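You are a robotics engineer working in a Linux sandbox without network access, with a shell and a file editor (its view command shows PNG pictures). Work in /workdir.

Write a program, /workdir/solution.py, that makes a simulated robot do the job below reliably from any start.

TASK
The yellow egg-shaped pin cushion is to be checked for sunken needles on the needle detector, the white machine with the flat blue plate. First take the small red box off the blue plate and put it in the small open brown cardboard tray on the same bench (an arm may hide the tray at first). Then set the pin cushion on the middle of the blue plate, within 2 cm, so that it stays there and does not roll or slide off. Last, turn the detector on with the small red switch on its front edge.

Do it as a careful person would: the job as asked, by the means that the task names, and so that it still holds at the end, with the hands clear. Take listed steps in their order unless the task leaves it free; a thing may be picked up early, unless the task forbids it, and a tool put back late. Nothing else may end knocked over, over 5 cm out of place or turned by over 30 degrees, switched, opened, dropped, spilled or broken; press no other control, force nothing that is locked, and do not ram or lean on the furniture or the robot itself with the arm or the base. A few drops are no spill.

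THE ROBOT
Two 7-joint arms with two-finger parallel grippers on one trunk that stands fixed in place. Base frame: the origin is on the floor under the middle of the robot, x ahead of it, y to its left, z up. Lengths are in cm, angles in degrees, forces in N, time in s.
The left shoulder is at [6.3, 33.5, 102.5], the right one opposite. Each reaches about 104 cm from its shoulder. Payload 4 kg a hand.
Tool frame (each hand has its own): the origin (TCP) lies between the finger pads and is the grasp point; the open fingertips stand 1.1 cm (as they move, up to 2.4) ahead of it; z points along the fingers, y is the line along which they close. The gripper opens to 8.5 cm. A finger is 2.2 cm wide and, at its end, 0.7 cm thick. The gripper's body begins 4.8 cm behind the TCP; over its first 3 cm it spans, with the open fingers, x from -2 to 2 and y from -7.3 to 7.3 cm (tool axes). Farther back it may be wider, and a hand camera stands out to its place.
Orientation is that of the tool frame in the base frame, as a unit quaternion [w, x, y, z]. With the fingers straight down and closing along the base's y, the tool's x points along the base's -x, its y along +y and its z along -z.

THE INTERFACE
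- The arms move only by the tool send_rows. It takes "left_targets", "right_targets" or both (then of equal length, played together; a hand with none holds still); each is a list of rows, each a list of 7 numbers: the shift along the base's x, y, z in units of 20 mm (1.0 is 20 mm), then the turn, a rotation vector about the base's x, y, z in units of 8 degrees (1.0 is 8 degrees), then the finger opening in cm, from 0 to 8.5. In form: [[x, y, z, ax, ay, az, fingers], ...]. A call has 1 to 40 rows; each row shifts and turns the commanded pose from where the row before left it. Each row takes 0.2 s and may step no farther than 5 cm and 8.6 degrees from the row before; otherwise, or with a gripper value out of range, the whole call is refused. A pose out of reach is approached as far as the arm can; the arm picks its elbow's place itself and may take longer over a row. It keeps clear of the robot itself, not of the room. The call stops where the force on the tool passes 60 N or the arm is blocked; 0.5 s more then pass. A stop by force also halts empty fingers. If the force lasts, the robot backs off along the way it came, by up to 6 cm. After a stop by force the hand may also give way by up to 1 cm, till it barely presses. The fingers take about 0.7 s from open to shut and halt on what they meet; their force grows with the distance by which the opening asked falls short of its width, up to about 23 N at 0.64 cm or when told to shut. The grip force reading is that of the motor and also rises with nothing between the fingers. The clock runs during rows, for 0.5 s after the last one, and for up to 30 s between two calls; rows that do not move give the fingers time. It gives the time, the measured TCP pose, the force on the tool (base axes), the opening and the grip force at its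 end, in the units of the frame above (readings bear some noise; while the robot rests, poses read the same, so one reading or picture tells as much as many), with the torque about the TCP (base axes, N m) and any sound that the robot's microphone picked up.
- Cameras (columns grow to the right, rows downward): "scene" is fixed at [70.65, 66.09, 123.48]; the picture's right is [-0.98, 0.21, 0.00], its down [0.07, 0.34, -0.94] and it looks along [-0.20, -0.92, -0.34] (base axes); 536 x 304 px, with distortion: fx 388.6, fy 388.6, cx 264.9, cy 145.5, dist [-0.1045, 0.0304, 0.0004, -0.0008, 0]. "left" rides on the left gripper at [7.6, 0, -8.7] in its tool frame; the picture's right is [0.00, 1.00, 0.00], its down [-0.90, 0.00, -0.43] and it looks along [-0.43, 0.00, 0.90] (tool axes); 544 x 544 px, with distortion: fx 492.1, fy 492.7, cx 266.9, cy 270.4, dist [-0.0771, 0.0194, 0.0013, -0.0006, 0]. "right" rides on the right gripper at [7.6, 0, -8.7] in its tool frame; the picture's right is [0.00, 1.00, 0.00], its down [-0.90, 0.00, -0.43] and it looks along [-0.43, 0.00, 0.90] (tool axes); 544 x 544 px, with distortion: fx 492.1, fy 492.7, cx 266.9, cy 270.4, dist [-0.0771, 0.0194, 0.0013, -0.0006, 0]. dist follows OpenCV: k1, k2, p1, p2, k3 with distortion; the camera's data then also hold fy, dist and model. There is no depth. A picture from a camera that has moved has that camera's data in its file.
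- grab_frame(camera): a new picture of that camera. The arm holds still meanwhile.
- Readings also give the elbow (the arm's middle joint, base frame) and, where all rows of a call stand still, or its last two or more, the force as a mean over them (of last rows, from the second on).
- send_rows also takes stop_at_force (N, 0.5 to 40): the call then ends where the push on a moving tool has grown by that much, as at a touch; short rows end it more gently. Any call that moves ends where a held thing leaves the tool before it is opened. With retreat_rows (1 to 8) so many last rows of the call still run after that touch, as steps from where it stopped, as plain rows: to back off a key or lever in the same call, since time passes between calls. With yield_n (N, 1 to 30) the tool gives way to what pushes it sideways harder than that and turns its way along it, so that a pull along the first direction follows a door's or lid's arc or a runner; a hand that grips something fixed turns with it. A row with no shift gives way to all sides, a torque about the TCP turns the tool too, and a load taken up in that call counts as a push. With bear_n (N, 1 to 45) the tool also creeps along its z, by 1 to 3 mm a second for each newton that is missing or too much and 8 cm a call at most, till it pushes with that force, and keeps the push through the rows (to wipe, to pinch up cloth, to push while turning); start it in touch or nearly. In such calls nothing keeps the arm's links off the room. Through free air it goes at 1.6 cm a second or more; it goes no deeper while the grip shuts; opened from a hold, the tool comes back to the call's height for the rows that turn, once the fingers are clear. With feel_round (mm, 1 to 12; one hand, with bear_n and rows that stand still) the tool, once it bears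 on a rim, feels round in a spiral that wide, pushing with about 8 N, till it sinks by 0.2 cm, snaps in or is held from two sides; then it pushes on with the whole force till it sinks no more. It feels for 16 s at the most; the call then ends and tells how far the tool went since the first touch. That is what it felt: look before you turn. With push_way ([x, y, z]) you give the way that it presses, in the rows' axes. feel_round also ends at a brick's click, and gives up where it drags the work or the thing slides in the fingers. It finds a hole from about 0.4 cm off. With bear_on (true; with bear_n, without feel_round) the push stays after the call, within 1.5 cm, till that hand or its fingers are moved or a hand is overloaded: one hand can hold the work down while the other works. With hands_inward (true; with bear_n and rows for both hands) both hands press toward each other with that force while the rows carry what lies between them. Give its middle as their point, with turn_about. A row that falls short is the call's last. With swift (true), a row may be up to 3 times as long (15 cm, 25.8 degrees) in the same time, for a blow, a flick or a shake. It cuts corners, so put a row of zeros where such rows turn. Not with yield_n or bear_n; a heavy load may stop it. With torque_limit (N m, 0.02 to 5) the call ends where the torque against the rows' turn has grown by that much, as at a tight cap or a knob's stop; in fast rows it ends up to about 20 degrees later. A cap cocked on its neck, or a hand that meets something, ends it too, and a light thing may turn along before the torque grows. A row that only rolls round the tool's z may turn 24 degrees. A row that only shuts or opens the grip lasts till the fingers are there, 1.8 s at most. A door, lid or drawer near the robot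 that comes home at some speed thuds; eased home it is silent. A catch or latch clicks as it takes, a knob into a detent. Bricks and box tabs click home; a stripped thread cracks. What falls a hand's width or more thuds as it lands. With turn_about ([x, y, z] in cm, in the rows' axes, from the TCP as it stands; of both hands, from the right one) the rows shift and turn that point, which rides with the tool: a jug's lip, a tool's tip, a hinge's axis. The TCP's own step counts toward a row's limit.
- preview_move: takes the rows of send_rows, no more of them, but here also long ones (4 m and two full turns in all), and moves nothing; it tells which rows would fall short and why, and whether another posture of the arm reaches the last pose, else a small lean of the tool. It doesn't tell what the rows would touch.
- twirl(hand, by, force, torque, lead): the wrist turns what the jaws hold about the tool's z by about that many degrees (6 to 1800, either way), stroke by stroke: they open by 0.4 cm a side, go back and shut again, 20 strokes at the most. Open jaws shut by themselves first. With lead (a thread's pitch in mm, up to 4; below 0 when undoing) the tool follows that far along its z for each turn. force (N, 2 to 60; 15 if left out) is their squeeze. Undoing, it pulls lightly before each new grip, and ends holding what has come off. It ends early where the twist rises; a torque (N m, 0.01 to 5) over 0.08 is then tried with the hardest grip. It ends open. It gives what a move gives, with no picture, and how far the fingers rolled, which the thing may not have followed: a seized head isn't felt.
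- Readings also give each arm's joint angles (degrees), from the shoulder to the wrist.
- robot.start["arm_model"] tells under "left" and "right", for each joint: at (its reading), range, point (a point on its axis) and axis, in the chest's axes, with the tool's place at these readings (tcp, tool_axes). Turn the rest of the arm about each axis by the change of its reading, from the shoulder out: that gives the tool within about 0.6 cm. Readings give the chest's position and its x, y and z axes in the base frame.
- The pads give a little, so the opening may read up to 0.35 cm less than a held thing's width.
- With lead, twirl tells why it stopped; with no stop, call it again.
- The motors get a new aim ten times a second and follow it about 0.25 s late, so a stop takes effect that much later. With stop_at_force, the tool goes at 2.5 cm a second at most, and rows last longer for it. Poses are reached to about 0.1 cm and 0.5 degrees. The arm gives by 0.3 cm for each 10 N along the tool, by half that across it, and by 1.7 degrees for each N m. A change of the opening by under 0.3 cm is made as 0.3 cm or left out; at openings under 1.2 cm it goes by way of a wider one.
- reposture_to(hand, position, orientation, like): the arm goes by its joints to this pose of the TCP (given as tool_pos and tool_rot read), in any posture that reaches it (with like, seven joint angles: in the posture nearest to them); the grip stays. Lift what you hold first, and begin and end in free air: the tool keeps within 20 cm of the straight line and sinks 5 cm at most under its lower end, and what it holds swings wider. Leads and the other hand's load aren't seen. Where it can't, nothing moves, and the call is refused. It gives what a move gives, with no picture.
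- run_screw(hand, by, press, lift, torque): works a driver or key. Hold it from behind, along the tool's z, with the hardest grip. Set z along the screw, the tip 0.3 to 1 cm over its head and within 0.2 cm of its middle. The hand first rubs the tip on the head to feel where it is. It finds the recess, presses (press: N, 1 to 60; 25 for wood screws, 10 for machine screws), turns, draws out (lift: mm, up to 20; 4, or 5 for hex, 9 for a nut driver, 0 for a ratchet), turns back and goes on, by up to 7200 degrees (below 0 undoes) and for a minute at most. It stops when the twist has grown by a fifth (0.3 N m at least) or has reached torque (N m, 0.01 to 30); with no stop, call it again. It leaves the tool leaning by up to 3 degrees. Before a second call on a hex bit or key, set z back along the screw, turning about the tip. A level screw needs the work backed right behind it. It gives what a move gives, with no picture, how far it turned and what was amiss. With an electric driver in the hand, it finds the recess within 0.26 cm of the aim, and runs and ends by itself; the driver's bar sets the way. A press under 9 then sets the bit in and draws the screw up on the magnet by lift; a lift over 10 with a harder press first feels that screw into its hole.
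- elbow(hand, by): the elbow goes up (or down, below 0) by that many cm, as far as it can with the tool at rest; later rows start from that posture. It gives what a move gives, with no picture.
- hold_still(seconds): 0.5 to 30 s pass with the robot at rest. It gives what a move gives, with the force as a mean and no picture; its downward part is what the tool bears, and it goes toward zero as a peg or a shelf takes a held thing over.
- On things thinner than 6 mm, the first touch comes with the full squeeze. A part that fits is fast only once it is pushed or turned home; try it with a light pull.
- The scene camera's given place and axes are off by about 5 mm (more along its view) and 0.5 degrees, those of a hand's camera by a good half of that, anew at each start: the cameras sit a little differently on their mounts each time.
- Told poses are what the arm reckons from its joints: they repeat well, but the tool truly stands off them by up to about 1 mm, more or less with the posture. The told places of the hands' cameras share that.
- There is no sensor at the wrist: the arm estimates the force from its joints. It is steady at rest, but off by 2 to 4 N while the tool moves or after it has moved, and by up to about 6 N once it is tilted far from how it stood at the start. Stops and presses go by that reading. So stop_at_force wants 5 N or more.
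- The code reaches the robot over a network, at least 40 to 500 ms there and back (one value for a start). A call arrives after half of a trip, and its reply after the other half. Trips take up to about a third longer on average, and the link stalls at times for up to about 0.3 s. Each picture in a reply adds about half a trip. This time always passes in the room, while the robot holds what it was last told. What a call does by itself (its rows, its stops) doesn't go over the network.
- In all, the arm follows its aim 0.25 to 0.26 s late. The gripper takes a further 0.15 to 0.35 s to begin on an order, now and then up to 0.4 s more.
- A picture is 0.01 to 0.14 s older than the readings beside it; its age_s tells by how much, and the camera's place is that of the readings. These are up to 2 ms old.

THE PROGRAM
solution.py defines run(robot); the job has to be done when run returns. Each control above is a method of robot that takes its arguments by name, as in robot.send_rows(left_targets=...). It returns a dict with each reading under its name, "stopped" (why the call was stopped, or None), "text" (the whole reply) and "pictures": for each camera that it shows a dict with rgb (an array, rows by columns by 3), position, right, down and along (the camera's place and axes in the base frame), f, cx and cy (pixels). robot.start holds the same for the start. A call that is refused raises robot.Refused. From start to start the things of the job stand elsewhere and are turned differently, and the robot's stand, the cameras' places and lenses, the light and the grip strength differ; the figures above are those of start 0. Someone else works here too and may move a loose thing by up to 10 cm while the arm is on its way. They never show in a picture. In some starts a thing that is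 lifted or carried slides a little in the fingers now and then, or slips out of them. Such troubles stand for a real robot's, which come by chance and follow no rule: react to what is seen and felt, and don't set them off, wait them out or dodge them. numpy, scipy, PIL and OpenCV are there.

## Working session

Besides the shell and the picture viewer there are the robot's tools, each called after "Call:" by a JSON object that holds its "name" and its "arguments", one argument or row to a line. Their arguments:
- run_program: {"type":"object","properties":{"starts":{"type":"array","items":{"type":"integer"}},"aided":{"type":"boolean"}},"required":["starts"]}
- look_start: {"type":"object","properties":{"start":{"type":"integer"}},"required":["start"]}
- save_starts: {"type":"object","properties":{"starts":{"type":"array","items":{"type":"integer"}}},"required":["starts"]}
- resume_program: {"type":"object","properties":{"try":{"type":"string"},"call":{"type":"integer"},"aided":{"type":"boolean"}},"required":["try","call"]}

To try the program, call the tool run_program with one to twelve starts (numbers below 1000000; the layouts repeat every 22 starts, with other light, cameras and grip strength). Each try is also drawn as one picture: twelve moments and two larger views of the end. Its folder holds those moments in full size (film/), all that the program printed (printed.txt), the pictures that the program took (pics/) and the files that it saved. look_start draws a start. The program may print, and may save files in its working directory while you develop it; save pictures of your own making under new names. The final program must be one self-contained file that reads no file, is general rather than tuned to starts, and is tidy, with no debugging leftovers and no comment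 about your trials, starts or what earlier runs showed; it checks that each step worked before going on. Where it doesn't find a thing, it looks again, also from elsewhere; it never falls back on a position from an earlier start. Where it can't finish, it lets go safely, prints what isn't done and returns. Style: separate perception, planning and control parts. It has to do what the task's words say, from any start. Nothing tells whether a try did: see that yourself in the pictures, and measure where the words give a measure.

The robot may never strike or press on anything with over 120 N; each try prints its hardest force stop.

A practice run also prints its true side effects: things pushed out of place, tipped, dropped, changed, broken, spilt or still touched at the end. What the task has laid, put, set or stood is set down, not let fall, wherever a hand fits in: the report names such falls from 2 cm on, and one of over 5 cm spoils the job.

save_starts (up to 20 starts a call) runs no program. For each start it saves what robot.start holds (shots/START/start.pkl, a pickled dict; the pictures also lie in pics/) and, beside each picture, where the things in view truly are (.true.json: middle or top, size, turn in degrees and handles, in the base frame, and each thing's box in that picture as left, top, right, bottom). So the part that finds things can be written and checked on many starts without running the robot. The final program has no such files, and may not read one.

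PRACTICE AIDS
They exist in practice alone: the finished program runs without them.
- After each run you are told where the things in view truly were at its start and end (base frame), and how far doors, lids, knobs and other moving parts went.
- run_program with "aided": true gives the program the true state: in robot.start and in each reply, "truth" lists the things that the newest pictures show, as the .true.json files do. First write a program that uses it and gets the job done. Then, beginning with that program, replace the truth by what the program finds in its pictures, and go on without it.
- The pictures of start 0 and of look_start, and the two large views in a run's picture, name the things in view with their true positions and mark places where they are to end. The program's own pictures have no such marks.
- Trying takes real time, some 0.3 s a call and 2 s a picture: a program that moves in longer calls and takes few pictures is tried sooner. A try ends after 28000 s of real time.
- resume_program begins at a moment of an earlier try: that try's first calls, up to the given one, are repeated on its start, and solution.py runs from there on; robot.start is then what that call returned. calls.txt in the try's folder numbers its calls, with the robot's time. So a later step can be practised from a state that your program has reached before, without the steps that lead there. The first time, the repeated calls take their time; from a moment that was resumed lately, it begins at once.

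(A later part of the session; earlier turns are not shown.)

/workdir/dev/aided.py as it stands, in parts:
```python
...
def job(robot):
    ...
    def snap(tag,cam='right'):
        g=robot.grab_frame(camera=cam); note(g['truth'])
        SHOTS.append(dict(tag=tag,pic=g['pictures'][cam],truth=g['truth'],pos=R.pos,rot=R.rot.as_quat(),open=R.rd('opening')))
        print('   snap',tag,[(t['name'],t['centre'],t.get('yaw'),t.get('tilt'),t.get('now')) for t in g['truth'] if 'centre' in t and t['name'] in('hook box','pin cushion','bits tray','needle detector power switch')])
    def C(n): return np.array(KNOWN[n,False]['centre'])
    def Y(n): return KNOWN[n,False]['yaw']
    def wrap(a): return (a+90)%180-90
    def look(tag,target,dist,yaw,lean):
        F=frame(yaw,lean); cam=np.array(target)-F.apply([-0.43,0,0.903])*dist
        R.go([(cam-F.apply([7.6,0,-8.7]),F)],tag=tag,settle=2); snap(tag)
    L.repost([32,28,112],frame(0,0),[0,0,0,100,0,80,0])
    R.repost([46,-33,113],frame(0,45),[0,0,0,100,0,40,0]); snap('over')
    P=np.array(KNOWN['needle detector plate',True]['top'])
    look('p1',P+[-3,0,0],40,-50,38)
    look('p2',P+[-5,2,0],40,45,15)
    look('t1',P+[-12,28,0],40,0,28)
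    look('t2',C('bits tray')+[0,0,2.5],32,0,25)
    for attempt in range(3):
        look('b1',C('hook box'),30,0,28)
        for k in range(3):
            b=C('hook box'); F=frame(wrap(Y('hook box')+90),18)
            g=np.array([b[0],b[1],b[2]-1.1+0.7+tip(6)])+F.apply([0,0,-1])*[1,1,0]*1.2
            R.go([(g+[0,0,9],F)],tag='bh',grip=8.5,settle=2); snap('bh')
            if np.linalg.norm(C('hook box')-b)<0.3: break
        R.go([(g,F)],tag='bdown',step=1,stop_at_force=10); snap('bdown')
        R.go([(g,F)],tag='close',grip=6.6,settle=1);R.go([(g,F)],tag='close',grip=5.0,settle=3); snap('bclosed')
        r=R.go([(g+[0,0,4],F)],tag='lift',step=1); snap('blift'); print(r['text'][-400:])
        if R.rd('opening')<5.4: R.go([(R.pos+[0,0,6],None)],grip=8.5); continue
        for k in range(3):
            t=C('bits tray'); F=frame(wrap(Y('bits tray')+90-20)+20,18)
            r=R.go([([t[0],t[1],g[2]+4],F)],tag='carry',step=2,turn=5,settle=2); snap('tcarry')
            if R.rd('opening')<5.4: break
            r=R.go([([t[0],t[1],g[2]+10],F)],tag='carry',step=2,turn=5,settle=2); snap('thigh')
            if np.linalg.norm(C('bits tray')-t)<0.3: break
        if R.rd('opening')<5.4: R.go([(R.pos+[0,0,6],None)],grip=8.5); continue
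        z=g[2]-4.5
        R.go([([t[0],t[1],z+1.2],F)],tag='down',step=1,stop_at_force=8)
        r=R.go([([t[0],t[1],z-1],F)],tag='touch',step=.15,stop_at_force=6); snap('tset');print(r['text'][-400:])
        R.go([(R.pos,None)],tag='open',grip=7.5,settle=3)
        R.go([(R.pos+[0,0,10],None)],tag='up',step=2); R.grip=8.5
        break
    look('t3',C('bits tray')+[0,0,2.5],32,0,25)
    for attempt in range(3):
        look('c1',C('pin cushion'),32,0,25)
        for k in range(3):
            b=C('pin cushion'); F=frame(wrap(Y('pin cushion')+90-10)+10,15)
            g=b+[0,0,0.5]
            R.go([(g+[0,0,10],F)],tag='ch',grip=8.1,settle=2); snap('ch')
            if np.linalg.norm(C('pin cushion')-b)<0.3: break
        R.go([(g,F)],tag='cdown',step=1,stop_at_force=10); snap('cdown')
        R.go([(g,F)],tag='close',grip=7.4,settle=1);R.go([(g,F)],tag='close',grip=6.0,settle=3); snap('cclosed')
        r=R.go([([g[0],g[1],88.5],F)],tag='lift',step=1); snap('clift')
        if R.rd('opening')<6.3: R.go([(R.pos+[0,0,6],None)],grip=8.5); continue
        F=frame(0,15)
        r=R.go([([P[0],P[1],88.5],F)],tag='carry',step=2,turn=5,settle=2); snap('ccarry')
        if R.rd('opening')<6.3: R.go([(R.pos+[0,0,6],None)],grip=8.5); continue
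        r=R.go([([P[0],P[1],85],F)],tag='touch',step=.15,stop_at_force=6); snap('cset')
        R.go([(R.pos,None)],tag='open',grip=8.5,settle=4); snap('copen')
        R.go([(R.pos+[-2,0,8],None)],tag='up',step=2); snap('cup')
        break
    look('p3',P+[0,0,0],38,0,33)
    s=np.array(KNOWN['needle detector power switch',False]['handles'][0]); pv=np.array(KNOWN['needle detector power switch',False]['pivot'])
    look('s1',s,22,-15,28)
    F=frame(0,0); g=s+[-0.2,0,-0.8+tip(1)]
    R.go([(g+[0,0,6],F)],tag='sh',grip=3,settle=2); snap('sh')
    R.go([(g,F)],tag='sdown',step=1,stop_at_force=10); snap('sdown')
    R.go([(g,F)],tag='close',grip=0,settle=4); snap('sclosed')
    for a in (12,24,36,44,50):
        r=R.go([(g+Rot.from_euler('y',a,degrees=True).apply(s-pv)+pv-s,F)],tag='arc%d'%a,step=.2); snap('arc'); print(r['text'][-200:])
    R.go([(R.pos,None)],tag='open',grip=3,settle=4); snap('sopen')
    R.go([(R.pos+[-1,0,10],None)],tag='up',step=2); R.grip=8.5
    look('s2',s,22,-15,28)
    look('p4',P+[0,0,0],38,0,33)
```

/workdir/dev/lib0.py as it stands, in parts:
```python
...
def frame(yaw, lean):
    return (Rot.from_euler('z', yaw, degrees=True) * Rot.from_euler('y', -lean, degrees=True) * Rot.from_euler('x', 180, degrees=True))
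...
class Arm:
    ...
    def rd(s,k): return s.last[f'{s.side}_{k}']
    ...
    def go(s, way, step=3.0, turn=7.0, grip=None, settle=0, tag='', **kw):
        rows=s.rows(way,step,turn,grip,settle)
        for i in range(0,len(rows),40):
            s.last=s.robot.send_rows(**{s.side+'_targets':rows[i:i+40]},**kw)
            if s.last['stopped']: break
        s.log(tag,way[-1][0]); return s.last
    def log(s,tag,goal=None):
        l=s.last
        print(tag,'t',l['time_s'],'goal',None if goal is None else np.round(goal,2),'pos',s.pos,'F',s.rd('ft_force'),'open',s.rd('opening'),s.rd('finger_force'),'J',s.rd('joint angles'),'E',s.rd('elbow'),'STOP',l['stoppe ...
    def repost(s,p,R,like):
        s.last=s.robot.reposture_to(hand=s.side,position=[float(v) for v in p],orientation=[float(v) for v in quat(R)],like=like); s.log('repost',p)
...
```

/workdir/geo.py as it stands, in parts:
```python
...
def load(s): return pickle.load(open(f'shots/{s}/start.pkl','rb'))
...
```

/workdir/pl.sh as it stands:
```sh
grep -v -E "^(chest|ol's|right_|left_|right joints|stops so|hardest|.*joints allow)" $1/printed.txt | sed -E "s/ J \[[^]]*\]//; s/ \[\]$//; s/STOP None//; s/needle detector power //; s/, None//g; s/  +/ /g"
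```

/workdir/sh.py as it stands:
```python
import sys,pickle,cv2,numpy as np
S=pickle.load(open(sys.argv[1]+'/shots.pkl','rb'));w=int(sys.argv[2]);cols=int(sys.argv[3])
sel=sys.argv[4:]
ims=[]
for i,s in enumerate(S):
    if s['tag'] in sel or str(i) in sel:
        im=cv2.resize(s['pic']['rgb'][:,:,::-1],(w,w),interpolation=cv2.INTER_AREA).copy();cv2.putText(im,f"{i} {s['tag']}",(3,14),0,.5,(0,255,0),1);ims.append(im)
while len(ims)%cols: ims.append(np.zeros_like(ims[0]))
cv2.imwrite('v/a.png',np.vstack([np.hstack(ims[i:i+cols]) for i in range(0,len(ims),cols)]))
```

View /workdir/v/a.png

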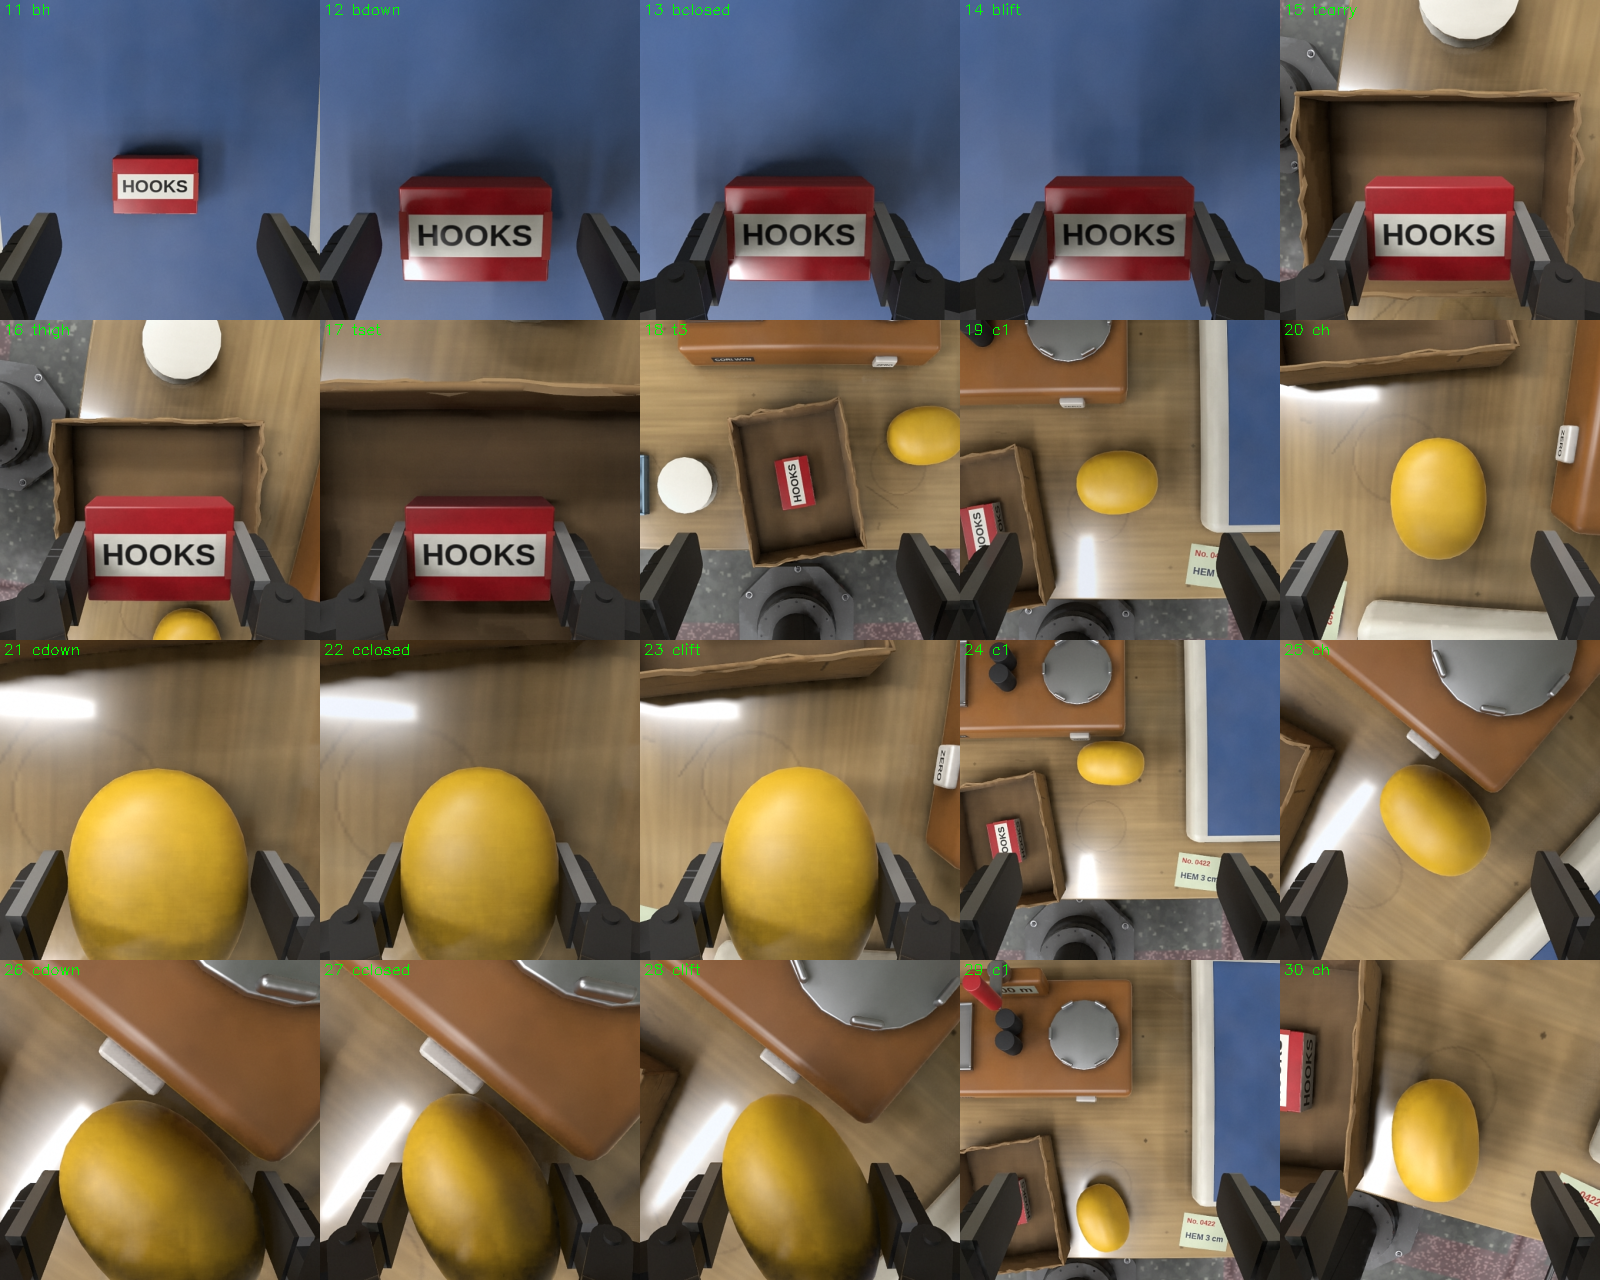

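```bash
cd /workdir; cat >> dev/lib0.py <<'E'
from scipy.optimize import least_squares
class Kin:
    def __init__(s,start,side):
        m=start['arm_model'][side]
        s.at=np.array(m['at']);s.axes=np.array(m['axis']);s.pts=np.array(m['point']+[m['tcp']])+start['chest position']
        s.tool=Rot.from_matrix(np.array(m['tool_axes']).T);s.lim=np.array(m['range']);s.inw=1 if side=='right' else -1
    def fk(s,q):
        Rs=Rot.from_rotvec(s.axes*(q-s.at)[:,None],degrees=True).as_matrix();R=np.eye(3);P=[s.pts[0]]
        for i in range(7):
            R=R@Rs[i];P.append(P[-1]+R@(s.pts[i+1]-s.pts[i]))
        return np.array(P),Rot.from_matrix(R)*s.tool
    def solve(s,p,R):
        w=p-R.apply([0,0,31]);d=w-s.pts[1];az=np.degrees(np.arctan2(d[1],d[0]));x=R.apply([1,0,0]);psi=np.degrees(np.arctan2(x[1],x[0]))
        ey=s.pts[1][1]+s.inw*max(7,0.45*s.inw*d[1]+4)
        def res(q):
            P,Q=s.fk(q);return np.r_[P[-1]-p,(Q*R.inv()).as_rotvec()*40,0.05*(P[3][1]-ey)]
        q0=np.array([az+15,25,15,80,0,60,psi-az])*[s.inw,1,s.inw,1,1,1,s.inw]
        q0[0]=s.inw*az+15*s.inw if s.inw>0 else -az-15
        r=least_squares(res,np.clip(q0,s.lim[:,0]+6,s.lim[:,1]-6),bounds=(s.lim[:,0]+5,s.lim[:,1]-5))
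        return r.x,np.linalg.norm(r.fun[:6]),s.fk(r.x)[0][3]
E
python3 - <<'E'
import re
s=open('dev/aided.py').read()
s=s.replace("""    def look(tag""","""    KR=Kin(robot.start,'right')
    def fly(p,F):
        q,e,el=KR.solve(np.array(p,float),F); print('   ik',q.round(),round(e,2),el.round())
        try: R.repost(p,F,[float(v) for v in q])
        except robot.Refused as x: print('REFUSED',x); R.go([(p,F)],tag='rows')
    def look(tag""")
s=s.replace("R.go([(cam-F.apply([7.6,0,-8.7]),F)],tag=tag,settle=2); snap(tag)","fly(cam-F.apply([7.6,0,-8.7]),F); snap(tag)")
s=s.replace("R.repost([46,-33,113],frame(0,45),[0,0,0,100,0,40,0])","fly([46,-30,113],frame(0,45))")
s=s.replace("R.go([(g+[0,0,9],F)],tag='bh',grip=8.5,settle=2)","fly(g+[0,0,9],F); R.grip=8.5")
s=s.replace("R.go([(g+[0,0,10],F)],tag='ch',grip=8.1,settle=2)","fly(g+[0,0,10],F); R.grip=8.1")
s=s.replace("R.go([(g+[0,0,6],F)],tag='sh',grip=3,settle=2)","fly(g+[0,0,8],F); R.grip=3")
s=s.replace("grip=6.0,settle=3); snap('cclosed')","grip=6.4,settle=1);R.go([(g,F)],tag='close',grip=5.4,settle=2); snap('cclosed')")
s=s.replace("R.rd('opening')<6.3","R.rd('finger_force')<1")
s=s.replace("look('s1',s,22,-15,28)","look('s1',s,22,0,18)").replace("look('s2',s,22,-15,28)","look('s2',s,22,0,18)")
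s=s.replace("; print(r['text'][-400:])","").replace(";print(r['text'][-400:])","").replace("; print(r['text'][-200:])","")
s=s.replace("R.go([(R.pos+[0,0,10],None)],tag='up',step=2); R.grip=8.5","R.go([(R.pos+[0,0,10],None)],tag='up',step=2); R.go([(R.pos,None)],grip=8.5)")
s=s.replace("R.go([(R.pos+[-1,0,10],None)],tag='up',step=2); R.grip=8.5","R.go([(R.pos+[-1,0,10],None)],tag='up',step=2); R.go([(R.pos,None)],grip=8.5)")
s=s.replace("snap('bdown')","pass").replace("snap('bclosed')","pass").replace("snap('tset')","pass").replace("snap('cclosed')","pass")
open('dev/aided.py','w').write(s)
s=open('dev/lib0.py').read()
s=s.replace("list(l.get('pictures',{})))","[x for x in l['text'].split('\\n') if not x.startswith(('left_','right_','chest','time_s','right joints','left joints','stop'))])")
open('dev/lib0.py','w').write(s)
E
cat dev/lib0.py dev/aided.py > solution.py; python3 - <<'E'
import pickle,time
from solution import *
k=Kin(pickle.load(open('shots/0/start.pkl','rb')),'right')
for p,F in [([46,-30,113],frame(0,45)),([73,-40,85.5],frame(0,18)),([78.5,-45,95],frame(0,18)),([54,-55,88],frame(0,0)),([62,-16,91],frame(95,15)),([62,-16,91],frame(-80,15)),([56,0,90],frame(100,18)),([70,-36,112],frame(45,15)),([75,-41,112],frame(45,15))]:
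    t=time.time();q,e,el=k.solve(np.array(p,float),F);print(p,q.round(),round(e,2),el.round(),round(time.time()-t,2))
E
```

```text
[46, -30, 113] [-32. -19. -27. 120. -20.  33.  16.] 0.0 [ -6. -26. 142.] 0.04
[73, -40, 85.5] [ 13.  52.  41.  75. -46.  51.  37.] 0.0 [ 39. -26. 128.] 0.03
[78.5, -45, 95] [ 12.  70.  95.  48. -89.  92.  37.] 0.0 [ 45. -26. 116.] 0.11
[54, -55, 88] [ 12.  60.  80.  85. -60.  84.  69.] 0.0 [ 42. -26. 123.] 0.05
[62, -16, 91] [ 17.  43.  16.  71. -28.  69. 100.] 0.0 [ 34. -25. 133.] 0.02
[62, -16, 91] [  31.   46.   14.   64.    5.   74. -103.] 0.0 [ 33. -18. 131.] 0.01
[56, 0, 90] [ 31.  43.  13.  74. -30.  63.  92.] 0.0 [ 31. -18. 133.] 0.02
[70, -36, 112] [  9.  52.  82.  33. -77. 112.  66.] 0.02 [ 39. -29. 128.] 0.03
[75, -41, 112] [ -8.  57.  81.   7. -91. 112.  54.] 1.95 [ 41. -39. 125.] 0.03
```

```bash
cd /workdir; python3 - <<'E'
s=open('dev/lib0.py').read()
s=s.replace("return np.r_[P[-1]-p,(Q*R.inv()).as_rotvec()*40,0.05*(P[3][1]-ey)]","return np.r_[P[-1]-p,(Q*R.inv()).as_rotvec()*40,0.02*(np.degrees(np.arctan2((P[3]-P[1])@lf,(P[3]-P[1])@up))-20*s.inw)]")
s=s.replace("        ey=s.pts[1][1]+s.inw*max(7,0.45*s.inw*d[1]+4)\n","        lf=np.cross([0,0,1],d);lf/=np.linalg.norm(lf);up=np.cross(d,lf);up/=np.linalg.norm(up)\n")
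open('dev/lib0.py','w').write(s)
s=open('dev/aided.py').read()
s=s.replace("look('p2',P+[-5,2,0],40,45,15)","look('p2',P+[-7,0,0],34,45,15)")
open('dev/aided.py','w').write(s)
E
cat dev/lib0.py dev/aided.py > solution.py; python3 - <<'E'
import pickle,time
from solution import *
k=Kin(pickle.load(open('shots/0/start.pkl','rb')),'right')
for p,F in [([46,-30,113],frame(0,45)),([73,-40,85.5],frame(0,18)),([78.5,-45,95],frame(0,18)),([54,-55,88],frame(0,0)),([54,-45,88],frame(0,0)),([50,-45,95],frame(0,18)),([62,-16,91],frame(95,15)),([62,-16,91],frame(-80,15)),([56,0,90],frame(100,18)),([70,-36,106],frame(45,15)),([73,-43,106],frame(45,15))]:
    t=time.time();q,e,el=k.solve(np.array(p,float),F);print(p,q.round(),round(e,2),el.round(),round(time.time()-t,2))
E
```

```text
[46, -30, 113] [-37. -20. -29. 120. -24.  34.  20.] 0.0 [ -6. -25. 142.] 0.03
[73, -40, 85.5] [  7.  49.  27.  74. -32.  46.  29.] 0.0 [ 38. -30. 130.] 0.02
[78.5, -45, 95] [ -2.  52.  25.  47. -26.  67.  22.] 0.0 [ 39. -35. 128.] 0.02
[54, -55, 88] [ -7.  41.  31.  84. -22.  61.  42.] 0.0 [ 33. -37. 134.] 0.02
[54, -45, 88] [  6.  37.  33.  92. -23.  58.  34.] 0.0 [ 32. -31. 136.] 0.02
[50, -45, 95] [ 23.  21.  56. 112. -37.  45.  53.] 0.0 [ 21. -28. 142.] 0.03
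[62, -16, 91] [ 23.  44.  28.  71. -36.  72. 105.] 0.0 [ 33. -22. 132.] 0.02
[62, -16, 91] [ 37.  48.  26.  64.  -4.  73. -96.] 0.0 [ 31. -15. 131.] 0.01
[56, 0, 90] [ 39.  45.  28.  74. -40.  68.  98.] 0.0 [ 29. -15. 132.] 0.02
[70, -36, 106] [  2.  42.  27.  47. -31.  88.  63.] 0.0 [ 34. -33. 134.] 0.01
[73, -43, 106] [ -9.  51.  24.  27. -33.  97.  63.] 0.0 [ 38. -39. 129.] 0.01
```

Call:
{"name": "run_program", "arguments": {
  "starts": [8,10],
  "aided": true
}}

```text
start 8: the program ran to its end; ended at 151 s after 88 calls; force stops 0; side effects: none; picture: runs/005_start8/film.png
truly, at the start (base frame, cm): hook box middle [78.5, -45.0, 84.1], turned -90.0 degrees; bits tray top [65.8, -6.6, 78.5], turned -95.0 degrees; pin cushion middle [68.2, -25.3, 80.7], turned -92.0 degrees; needle detector plate top [78.5, -45.0, 83.0], turned -90.0 degrees; needle detector power switch middle [59.9, -55.0, 80.1], turned to -0.0 degrees (shut 0.0, open 50.0); jacket on a hanger middle [27.6, -77.1, 109.1], turned -92.0 degrees; empty spool middle [61.0, 8.0, 79.2], turned -90.0 degrees; shirt button middle [59.3, 15.8, 78.5], turned -43.0 degrees; bits tray middle [65.8, -6.6, 80.5], turned -95.0 degrees; work ticket middle [56.5, -33.0, 78.1], its own corners [[54.5, -29.2, 78.0], [53.5, -36.1, 78.0], [58.5, -36.8, 78.0], [59.5, -29.9, 78.0]], 100% lying open; jacket on a hanger middle [19.6, -77.2, 109.1], turned -89.0 degrees; blazer button middle [62.7, 15.8, 78.5], turned -60.0 degrees; button dish middle [61.0, 19.0, 78.6], turned -90.0 degrees; skirt on a hanger middle [13.6, -77.1, 112.9], turned -90.0 degrees
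truly, at the end (base frame, cm): hook box middle [66.2, -6.6, 79.4], turned -95.0 degrees; bits tray top [65.8, -6.6, 78.5], turned -95.0 degrees; pin cushion middle [78.8, -45.0, 85.7], turned -89.0 degrees; needle detector plate top [78.4, -45.0, 83.0], turned -90.0 degrees; needle detector power switch middle [59.7, -54.9, 80.1], turned to -0.0 degrees (shut 0.0, open 50.0); needle detector middle [83.4, -45.0, 84.2], turned -90.0 degrees; sixth row fourth notion drawer middle [103.7, -38.7, 117.0], slid to 0.0 (shut 0.0, open 12.8); sixth row fifth notion drawer middle [103.7, -52.5, 117.0], slid to 0.0 (shut 0.0, open 12.8); fifth row fourth notion drawer middle [103.7, -38.7, 126.3], slid to 0.0 (shut 0.0, open 12.8); work ticket middle [56.5, -33.0, 78.1], its own corners [[54.5, -29.2, 78.0], [53.5, -36.1, 78.0], [58.5, -36.8, 78.0], [59.5, -29.9, 78.0]], 100% lying open; fifth row fifth notion drawer middle [103.7, -52.5, 126.3], slid to 0.0 (shut 0.0, open 12.8); sixth row third notion drawer middle [103.7, -24.9, 117.0], slid to 0.0 (shut 0.0, open 12.8); sixth row sixth notion drawer middle [103.7, -66.3, 117.0], slid to 0.0 (shut 0.0, open 12.8); take-up turntable middle [83.5, -16.0, 83.9], turned to 0.0 degrees (shut 0.0, open 360.0); ribbon winder zero key middle [75.7, -16.0, 81.0], slid to -0.0 (shut 0.0, open 0.4); fifth row third notion drawer middle [103.7, -24.9, 126.3], slid to 0.0 (shut 0.0, open 12.8)
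truly, parts that move: needle detector power switch turns from 0 (shut) to 50 (open) degrees: -0 at the start, -0 to 4.3 on the way, -0 at the end; sixth row fourth notion drawer slides from 0 (shut) to 128 (open) mm: 0 at the start, 0 to 0 on the way, 0 at the end; sixth row third notion drawer slides from 0 (shut) to 128 (open) mm: 0 at the start, 0 to 0 on the way, 0 at the end; take-up turntable turns from 0 (shut) to 360 (open) degrees: 0 at the start, 0 to 0 on the way, 0 at the end; ribbon winder zero key slides from 0 (shut) to 4 (open) mm: -0 at the start, -0 to -0 on the way, -0 at the end; fifth row fourth notion drawer slides from 0 (shut) to 128 (open) mm: 0 at the start, 0 to 0 on the way, 0 at the end; sixth row fifth notion drawer slides from 0 (shut) to 128 (open) mm: 0 at the start, 0 to 0 on the way, 0 at the end; fifth row third notion drawer slides from 0 (shut) to 128 (open) mm: 0 at the start, 0 to 0 on the way, 0 at the end
 ('pin cushion', [78.7, -44.8, 86.4], -90.0, 1, None), ('needle detector power switch', [59.7, -54.6, 81.2], None, None, 2.5)]
arc44 t 138.4 goal [ 59.24 -55.    83.06] pos [ 59.26 -55.01  83.02] F [7.5, 6.6, -16.3] open 1.4 42.0 J [-9.6, 48.8, 24.8, 75.8, -21.6, 59.8, 38.0] E [37.3, -38.91, 129.99] STOP None []
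   snap arc [('hook box', [66.2, -6.6, 79.4], -95.0, 0, None), ('pin cushion', [78.8, -44.9, 86.5], -90.0, 2, None), ('needle detector power switch', [59.8, -54.9, 81.5], None, None, 3.4)]
arc50 t 139.6 goal [ 59.32 -55.    83.28] pos [ 59.26 -55.03  83.27] F [5.9, 6.6, -15.5] open 1.4 41.9 J [-9.5, 48.9, 25.0, 75.3, -21.3, 60.5, 37.7] E [37.3, -38.89, 129.88] STOP None []
   snap arc [('hook box', [66.2, -6.6, 79.4], -95.0, 0, None), ('pin cushion', [78.9, -45.0, 86.6], -90.0, 2, None), ('needle detector power switch', [59.8, -55.0, 81.8], None, None, 4.3)]
open t 142.7 goal [ 59.26 -55.03  83.27] pos [ 59.21 -55.04  83.3 ] F [-0.3, 0.8, 0.0] open 2.97 0.0 J [-9.8, 48.8, 24.8, 75.4, -21.4, 60.4, 37.7] E [37.31, -39.0, 129.99] STOP None []
   snap sopen [('hook box', [66.2, -6.6, 79.4], -95.0, 0, None), ('pin cushion', [78.8, -45.0, 85.7], -89.0, 0, None), ('needle detector power switch', [59.7, -54.9, 80.1], None, None, -0.0)]
up t 144.8 goal [ 58.21 -55.04  93.3 ] pos [ 58.09 -55.77  94.46] F [-1.5, 2.0, -0.5] open 2.97 0.1 J [-9.7, 40.4, 26.6, 69.7, -17.1, 72.9, 35.5] E [33.0, -38.2, 134.39] STOP None []
 t 146.7 goal [ 58.09 -55.77  94.46] pos [ 58.16 -55.75  94.44] F [0.6, 0.3, 0.3] open 8.51 0.1 J [-9.4, 40.4, 26.7, 69.6, -16.8, 72.8, 35.2] E [33.01, -38.1, 134.29] STOP None []
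   ik [ -5.  34.  35.  95. -40.  48.  58.] 0.0 [ 30. -36. 137.]
repost t 148.8 goal [ 57.82 -55.    91.09] pos [ 57.87 -55.    91.11] F [0.7, 1.3, 0.8] open 8.51 0.1 J [-6.3, 33.6, 32.9, 94.4, -38.3, 46.6, 56.6] E [29.41, -36.21, 137.31] STOP None []
   snap s2 [('hook box', [66.2, -6.6, 79.4], -95.0, 0, None), ('pin cushion', [78.8, -45.0, 85.7], -89.0, 0, None), ('needle detector power switch', [59.7, -54.9, 80.1], None, None, -0.0)]
   ik [  7.  30.  36.  72. -35.  55.  34.] 0.0 [ 27. -31. 139.]
repost t 151.2 goal [ 71.88 -45.   109.24] pos [ 71.9  -44.99 109.25] F [0.5, -0.2, -0.6] open 8.51 0.1 J [6.1, 29.5, 34.7, 71.8, -33.8, 54.9, 33.3] E [26.98, -31.41, 138.91] STOP None []
   snap p4 [('hook box', [66.2, -6.6, 79.4], -95.0, 0, None), ('pin cushion', [78.8, -45.0, 85.7], -89.0, 0, None), ('needle detector power switch', [59.7, -54.9, 80.1], None, None, -0.0)]

start 10: the program ran to its end; ended at 128 s after 78 calls; force stops 0; side effects: none; picture: runs/005_start10/film.png
truly, at the start (base frame, cm): hook box middle [73.5, -35.0, 84.1], turned -90.0 degrees; pin cushion middle [54.6, -14.8, 80.7], turned 81.0 degrees; needle detector plate top [73.5, -35.0, 83.0], turned -90.0 degrees; jacket on a hanger middle [14.6, -67.3, 109.1], turned -89.0 degrees; jacket on a hanger middle [22.7, -66.9, 109.1], turned -92.0 degrees; skirt on a hanger middle [8.6, -67.1, 112.9], turned -90.0 degrees; skirt on a hanger middle [2.7, -67.0, 112.9], turned -88.0 degrees; skirt on a hanger middle [-2.6, -67.1, 112.9], turned -90.0 degrees; work ticket middle [51.5, -23.0, 78.1], its own corners [[49.5, -19.2, 78.0], [48.5, -26.1, 78.0], [53.5, -26.8, 78.0], [54.5, -19.9, 78.0]], 100% lying open; shirt button middle [54.3, 32.2, 78.5], turned -4.0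 degrees; shirt button middle [54.3, 29.0, 78.5], turned -86.0 degrees; shirt button middle [54.3, 25.8, 78.5], turned -43.0 degrees; button dish middle [56.0, 29.0, 78.6], turned -90.0 degrees
truly, at the end (base frame, cm): hook box middle [55.1, 6.6, 79.4], turned 4.0 degrees; pin cushion middle [73.5, -34.9, 85.7], turned 90.0 degrees; needle detector plate top [73.5, -35.0, 83.0], turned -90.0 degrees; needle detector power switch middle [54.9, -45.0, 81.5], turned to 49.8 degrees (shut 0.0, open 50.0); needle detector middle [78.5, -35.0, 84.2], turned -90.0 degrees; sixth row fourth notion drawer middle [98.7, -28.7, 117.0], slid to 0.0 (shut 0.0, open 12.8); sixth row fifth notion drawer middle [98.7, -42.5, 117.0], slid to 0.0 (shut 0.0, open 12.8); fifth row fourth notion drawer middle [98.7, -28.7, 126.3], slid to 0.0 (shut 0.0, open 12.8); work ticket middle [51.5, -23.0, 78.1], its own corners [[49.5, -19.2, 78.0], [48.5, -26.1, 78.0], [53.5, -26.8, 78.0], [54.5, -19.9, 78.0]], 100% lying open; fifth row fifth notion drawer middle [98.7, -42.5, 126.3], slid to 0.0 (shut 0.0, open 12.8); sixth row third notion drawer middle [98.7, -14.9, 117.0], slid to 0.0 (shut 0.0, open 12.8); sixth row sixth notion drawer middle [98.7, -56.3, 117.0], slid to 0.0 (shut 0.0, open 12.8); shirt button middle [54.3, 29.0, 78.5], turned -86.0 degrees; shirt button middle [54.3, 25.8, 78.5], turned -43.0 degrees; take-up turntable middle [78.5, -6.0, 83.9], turned to 0.0 degrees (shut 0.0, open 360.0); shirt button middle [54.3, 32.2, 78.5], turned -4.0 degrees
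truly, parts that move: needle detector power switch turns from 0 (shut) to 50 (open) degrees: -0 at the start, -0 to 49.8 on the way, 49.8 at the end; sixth row fourth notion drawer slides from 0 (shut) to 128 (open) mm: 0 at the start, 0 to 0 on the way, 0 at the end; sixth row third notion drawer slides from 0 (shut) to 128 (open) mm: 0 at the start, 0 to 0 on the way, 0 at the end; take-up turntable turns from 0 (shut) to 360 (open) degrees: 0 at the start, 0 to 0 on the way, 0 at the end; ribbon winder zero key slides from 0 (shut) to 4 (open) mm: -0 at the start, -0 to -0 on the way, -0 at the end; fifth row fourth notion drawer slides from 0 (shut) to 128 (open) mm: 0 at the start, 0 to 0 on the way, 0 at the end; sixth row fifth notion drawer slides from 0 (shut) to 128 (open) mm: 0 at the start, 0 to 0 on the way, 0 at the end; fifth row third notion drawer slides from 0 (shut) to 128 (open) mm: 0 at the start, 0 to 0 on the way, 0 at the end
 None), ('pin cushion', [73.5, -34.9, 85.7], 90.0, 0, None), ('needle detector power switch', [54.8, -45.0, 81.1], None, None, 35.4)]
arc44 t 114.9 goal [ 54.24 -45.    83.06] pos [ 53.92 -44.99  83.14] F [-9.1, 3.6, -3.6] open 1.39 25.8 J [4.8, 41.3, 30.4, 94.3, -24.7, 51.7, 35.0] E [33.9, -31.3, 133.9] STOP None []
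   snap arc [('hook box', [55.1, 6.6, 79.4], 4.0, 0, None), ('pin cushion', [73.5, -34.9, 85.7], 90.0, 0, None), ('needle detector power switch', [54.8, -45.0, 81.2], None, None, 37.4)]
arc50 t 116.3 goal [ 54.32 -45.    83.28] pos [ 53.99 -45.    83.32] F [-16.1, 4.4, -1.7] open 1.39 25.9 J [4.5, 41.3, 30.2, 93.8, -24.7, 52.4, 35.1] E [33.92, -31.41, 133.89] STOP None []
   snap arc [('hook box', [55.1, 6.6, 79.4], 4.0, 0, None), ('pin cushion', [73.5, -34.9, 85.7], 90.0, 0, None), ('needle detector power switch', [54.8, -45.0, 81.3], None, None, 42.1)]
open t 119.8 goal [ 53.99 -45.    83.32] pos [ 54.   -45.01  83.35] F [0.5, 1.0, -0.2] open 2.97 0.1 J [4.5, 41.4, 30.3, 93.5, -24.5, 52.9, 34.8] E [33.99, -31.4, 133.8] STOP None ['heard: click']
   snap sopen [('hook box', [55.1, 6.6, 79.4], 4.0, 0, None), ('pin cushion', [73.5, -34.9, 85.7], 90.0, 0, None), ('needle detector power switch', [54.9, -45.0, 81.5], None, None, 49.8)]
up t 121.8 goal [ 53.   -45.01  93.35] pos [ 53.76 -45.06  93.49] F [0.4, -0.1, -1.0] open 2.97 0.1 J [6.6, 31.8, 33.1, 89.0, -18.8, 63.6, 30.6] E [28.4, -31.0, 138.11] STOP None []
 t 123.4 goal [ 53.76 -45.06  93.49] pos [ 53.77 -45.07  93.47] F [0.2, -0.4, -0.7] open 8.51 0.1 J [6.6, 31.9, 33.1, 88.9, -18.8, 63.6, 30.6] E [28.41, -31.01, 137.99] STOP None []
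   ik [ 15.  26.  45. 111. -42.  40.  55.] 0.0 [ 25. -29. 140.]
repost t 125.5 goal [ 52.82 -45.    91.09] pos [ 52.74 -44.97  91.07] F [1.9, 1.4, 1.4] open 8.48 0.0 J [13.0, 25.6, 42.6, 111.1, -40.5, 39.3, 53.8] E [24.21, -29.49, 140.21] STOP None []
   snap s2 [('hook box', [55.1, 6.6, 79.4], 4.0, 0, None), ('pin cushion', [73.5, -34.9, 85.7], 90.0, 0, None), ('needle detector power switch', [54.9, -45.0, 81.5], None, None, 49.8)]
   ik [ 29.  22.  47.  86. -30.  48.  25.] 0.0 [ 21. -26. 141.]
repost t 128.1 goal [ 66.88 -35.   109.24] pos [ 66.9  -34.98 109.28] F [0.9, 0.5, 0.9] open 8.48 0.1 J [29.6, 22.5, 47.7, 85.4, -30.1, 48.9, 25.1] E [20.7, -25.5, 141.21] STOP None []
   snap p4 [('hook box', [55.1, 6.6, 79.4], 4.0, 0, None), ('pin cushion', [73.5, -34.9, 85.7], 90.0, 0, None), ('needle detector power switch', [54.9, -45.0, 81.5], None, None, 49.8)]
```

```bash
cd /workdir; for s in 8 10; do bash pl.sh runs/005_start$s | sed -E "s/\('hook[^)]*\),? ?//; s/\('bits[^)]*\),? ?//; s/\('pin[^)]*\),? ?//; s/ E \[[^]]*\]//; s/ t [0-9.]* / /" | grep -v -E "^ ik|snap (c|p|t|b)" | tail -27 | head -21| cut -c1-170; done; bash pl.sh runs/005_start8 | grep -E "^(close|lift|touch|carry)" | sed -E "s/ E \[[^]]*\]//" | cut -c1-130; python3 sh.py runs/005_start8 320 5 s1 sh sdown sclosed sopen;cp v/a.png v/b.png; python3 sh.py runs/005_start10 320 5 s1 sclosed sopen s2 p4; python3 -c "
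import cv2,numpy as np;cv2.imwrite('v/a.png',np.vstack([cv2.imread('v/b.png'),cv2.imread('v/a.png')]))"
```

```text
up goal [ 76.58 -45.05 94.06] pos [ 76.53 -44.98 94.14] F [0.9, 1.0, -0.2] open 8.51 0.1 
repost goal [ 71.88 -45. 109.24] pos [ 71.84 -45.04 109.23] F [1.4, 1.3, -0.5] open 8.51 0.1 
repost goal [ 57.82 -55. 91.09] pos [ 57.84 -55.03 91.04] F [-0.1, 1.2, 0.2] open 8.51 0.1 
 snap s1 [('switch', [59.9, -55.0, 80.1], -0.0)]
repost goal [ 59.3 -55. 89.42] pos [ 59.3 -55.04 89.36] F [0.0, 0.5, 0.5] open 8.51 0.0 
 snap sh [('switch', [59.9, -55.0, 80.1], -0.0)]
sdown goal [ 59.3 -55. 81.42] pos [ 59.26 -55.03 81.5 ] F [0.5, -0.1, 1.5] open 3.04 0.0 
 snap sdown []
close goal [ 59.3 -55. 81.42] pos [ 59.4 -55.08 81.45] F [1.3, -0.6, -0.5] open 1.4 41.5 
 snap sclosed []
arc12 goal [ 59.16 -55. 81.86] pos [ 59.36 -54.97 81.47] F [7.0, -3.3, -7.9] open 1.4 41.9 
 snap arc []
arc24 goal [ 59.11 -55. 82.31] pos [ 59. -54.43 81.64] F [9.7, 2.2, -15.7] open 1.4 41.2 
 snap arc []
arc36 goal [ 59.15 -55. 82.77] pos [ 59.12 -54.72 82.69] F [5.9, 6.1, -15.8] open 1.4 41.9 
 snap arc [('switch', [59.7, -54.6, 81.2], 2.5)]
arc44 goal [ 59.24 -55. 83.06] pos [ 59.26 -55.01 83.02] F [7.5, 6.6, -16.3] open 1.4 42.0 
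 snap arc [('switch', [59.8, -54.9, 81.5], 3.4)]
arc50 goal [ 59.32 -55. 83.28] pos [ 59.26 -55.03 83.27] F [5.9, 6.6, -15.5] open 1.4 41.9 
 snap arc [('switch', [59.8, -55.0, 81.8], 4.3)]
open goal [ 59.26 -55.03 83.27] pos [ 59.21 -55.04 83.3 ] F [-0.3, 0.8, 0.0] open 2.97 0.0 
up goal [ 71.48 -34.86 94.38] pos [ 71.49 -34.88 94.31] F [0.3, -0.4, 0.6] open 8.51 0.1 
repost goal [ 66.88 -35. 109.24] pos [ 66.86 -34.96 109.22] F [0.2, -0.4, 1.1] open 8.51 0.0 
repost goal [ 52.82 -45. 91.09] pos [ 52.76 -45. 91.03] F [0.9, 1.7, 1.9] open 8.51 0.1 
 snap s1 [('switch', [54.9, -45.0, 80.1], -0.0)]
repost goal [ 54.3 -45. 89.42] pos [ 54.31 -45.02 89.39] F [0.0, 0.0, 0.6] open 8.51 0.0 
 snap sh [('switch', [54.9, -45.0, 80.1], -0.0)]
sdown goal [ 54.3 -45. 81.42] pos [ 54.31 -45. 81.37] F [0.5, 0.2, 2.4] open 3.04 0.0 
 snap sdown [('switch', [54.9, -45.0, 80.1], -0.0)]
close goal [ 54.3 -45. 81.42] pos [ 54.33 -44.99 81.52] F [-0.4, 1.2, 2.2] open 1.39 25.9 
 snap sclosed [('switch', [54.9, -45.0, 80.1], 0.0)]
arc12 goal [ 54.16 -45. 81.86] pos [ 54.28 -44.98 81.57] F [4.9, 1.2, -4.6] open 1.39 25.5 
 snap arc [('switch', [54.9, -45.0, 80.1], 1.1)]
arc24 goal [ 54.11 -45. 82.31] pos [ 54.04 -44.97 82.09] F [3.2, -0.5, -9.1] open 1.39 25.1 
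 snap arc [('switch', [54.8, -45.0, 80.4], 13.4)]
arc36 goal [ 54.15 -45. 82.77] pos [ 53.9 -45.01 83. ] F [-2.6, 2.7, -6.9] open 1.39 25.4 
 snap arc [('switch', [54.8, -45.0, 81.1], 35.4)]
arc44 goal [ 54.24 -45. 83.06] pos [ 53.92 -44.99 83.14] F [-9.1, 3.6, -3.6] open 1.39 25.8 
 snap arc [('switch', [54.8, -45.0, 81.2], 37.4)]
arc50 goal [ 54.32 -45. 83.28] pos [ 53.99 -45. 83.32] F [-16.1, 4.4, -1.7] open 1.39 25.9 
 snap arc [('switch', [54.8, -45.0, 81.3], 42.1)]
open goal [ 53.99 -45. 83.32] pos [ 54. -45.01 83.35] F [0.5, 1.0, -0.2] open 2.97 0.1 ['heard: click']
close t 46.7 goal [ 78.13 -45. 85.5 ] pos [ 78.07 -45.09 85.23] F [0.3, 1.0, -0.3] open 6.65 0.1 
close t 48.9 goal [ 78.13 -45. 85.5 ] pos [ 78.17 -44.99 85.4 ] F [-1.4, 0.4, -1.2] open 5.04 0.1 
lift t 50.5 goal [ 78.13 -45. 89.5 ] pos [ 78.01 -44.92 89.5 ] F [-0.6, 2.1, 0.0] open 5.04 0.1 
close t 63.0 goal [ 79.63 -54.56 85.5 ] pos [ 79.61 -54.56 85.49] F [-1.1, 0.5, -0.5] open 6.65 0.0 
close t 64.5 goal [ 79.63 -54.56 85.5 ] pos [ 79.68 -54.55 85.52] F [-0.5, 0.1, 0.5] open 5.89 30.3 
lift t 65.9 goal [ 79.63 -54.56 89.5 ] pos [ 79.63 -54.61 89.46] F [-1.6, 0.9, -1.0] open 5.89 30.3 
carry t 72.1 goal [65.8 -6.6 89.5] pos [65.83 -6.61 89.53] F [0.3, 0.5, 0.7] open 5.89 30.2 
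carry t 74.0 goal [65.8 -6.6 95.5] pos [65.81 -6.58 95.5 ] F [0.6, 1.3, -0.6] open 5.89 31.0 
touch t 83.5 goal [65.8 -6.6 80. ] pos [65.87 -6.59 80.81] F [0.8, 1.7, 0.8] open 5.89 30.8 STOP stopped in row 14 (right hand): t
close t 100.9 goal [ 68.2 -25.3 81.2] pos [ 68.2 -25.37 81.28] F [0.5, 2.2, 0.2] open 7.41 0.1 
close t 102.0 goal [ 68.2 -25.3 81.2] pos [ 68.24 -25.28 81.34] F [0.7, 1.4, 0.8] open 6.49 2.7 
close t 103.7 goal [ 68.2 -25.3 81.2] pos [ 68.21 -25.27 81.15] F [-0.4, -0.5, 3.4] open 5.47 4.2 
lift t 106.0 goal [ 68.2 -25.3 88.5] pos [ 68.15 -25.3 88.47] F [0.0, 0.1, -1.3] open 5.57 4.0 
carry t 109.6 goal [ 78.5 -45. 88.5] pos [ 78.43 -45.04 88.4 ] F [-0.2, 2.1, -1.2] open 5.57 4.2 
touch t 114.4 goal [ 78.5 -45. 85. ] pos [ 78.57 -45.03 86.05] F [0.8, 2.5, 1.2] open 5.57 4.5 STOP stopped in row 20 (right hand)
close t 131.4 goal [ 59.3 -55. 81.42] pos [ 59.4 -55.08 81.45] F [1.3, -0.6, -0.5] open 1.4 41.5 
```

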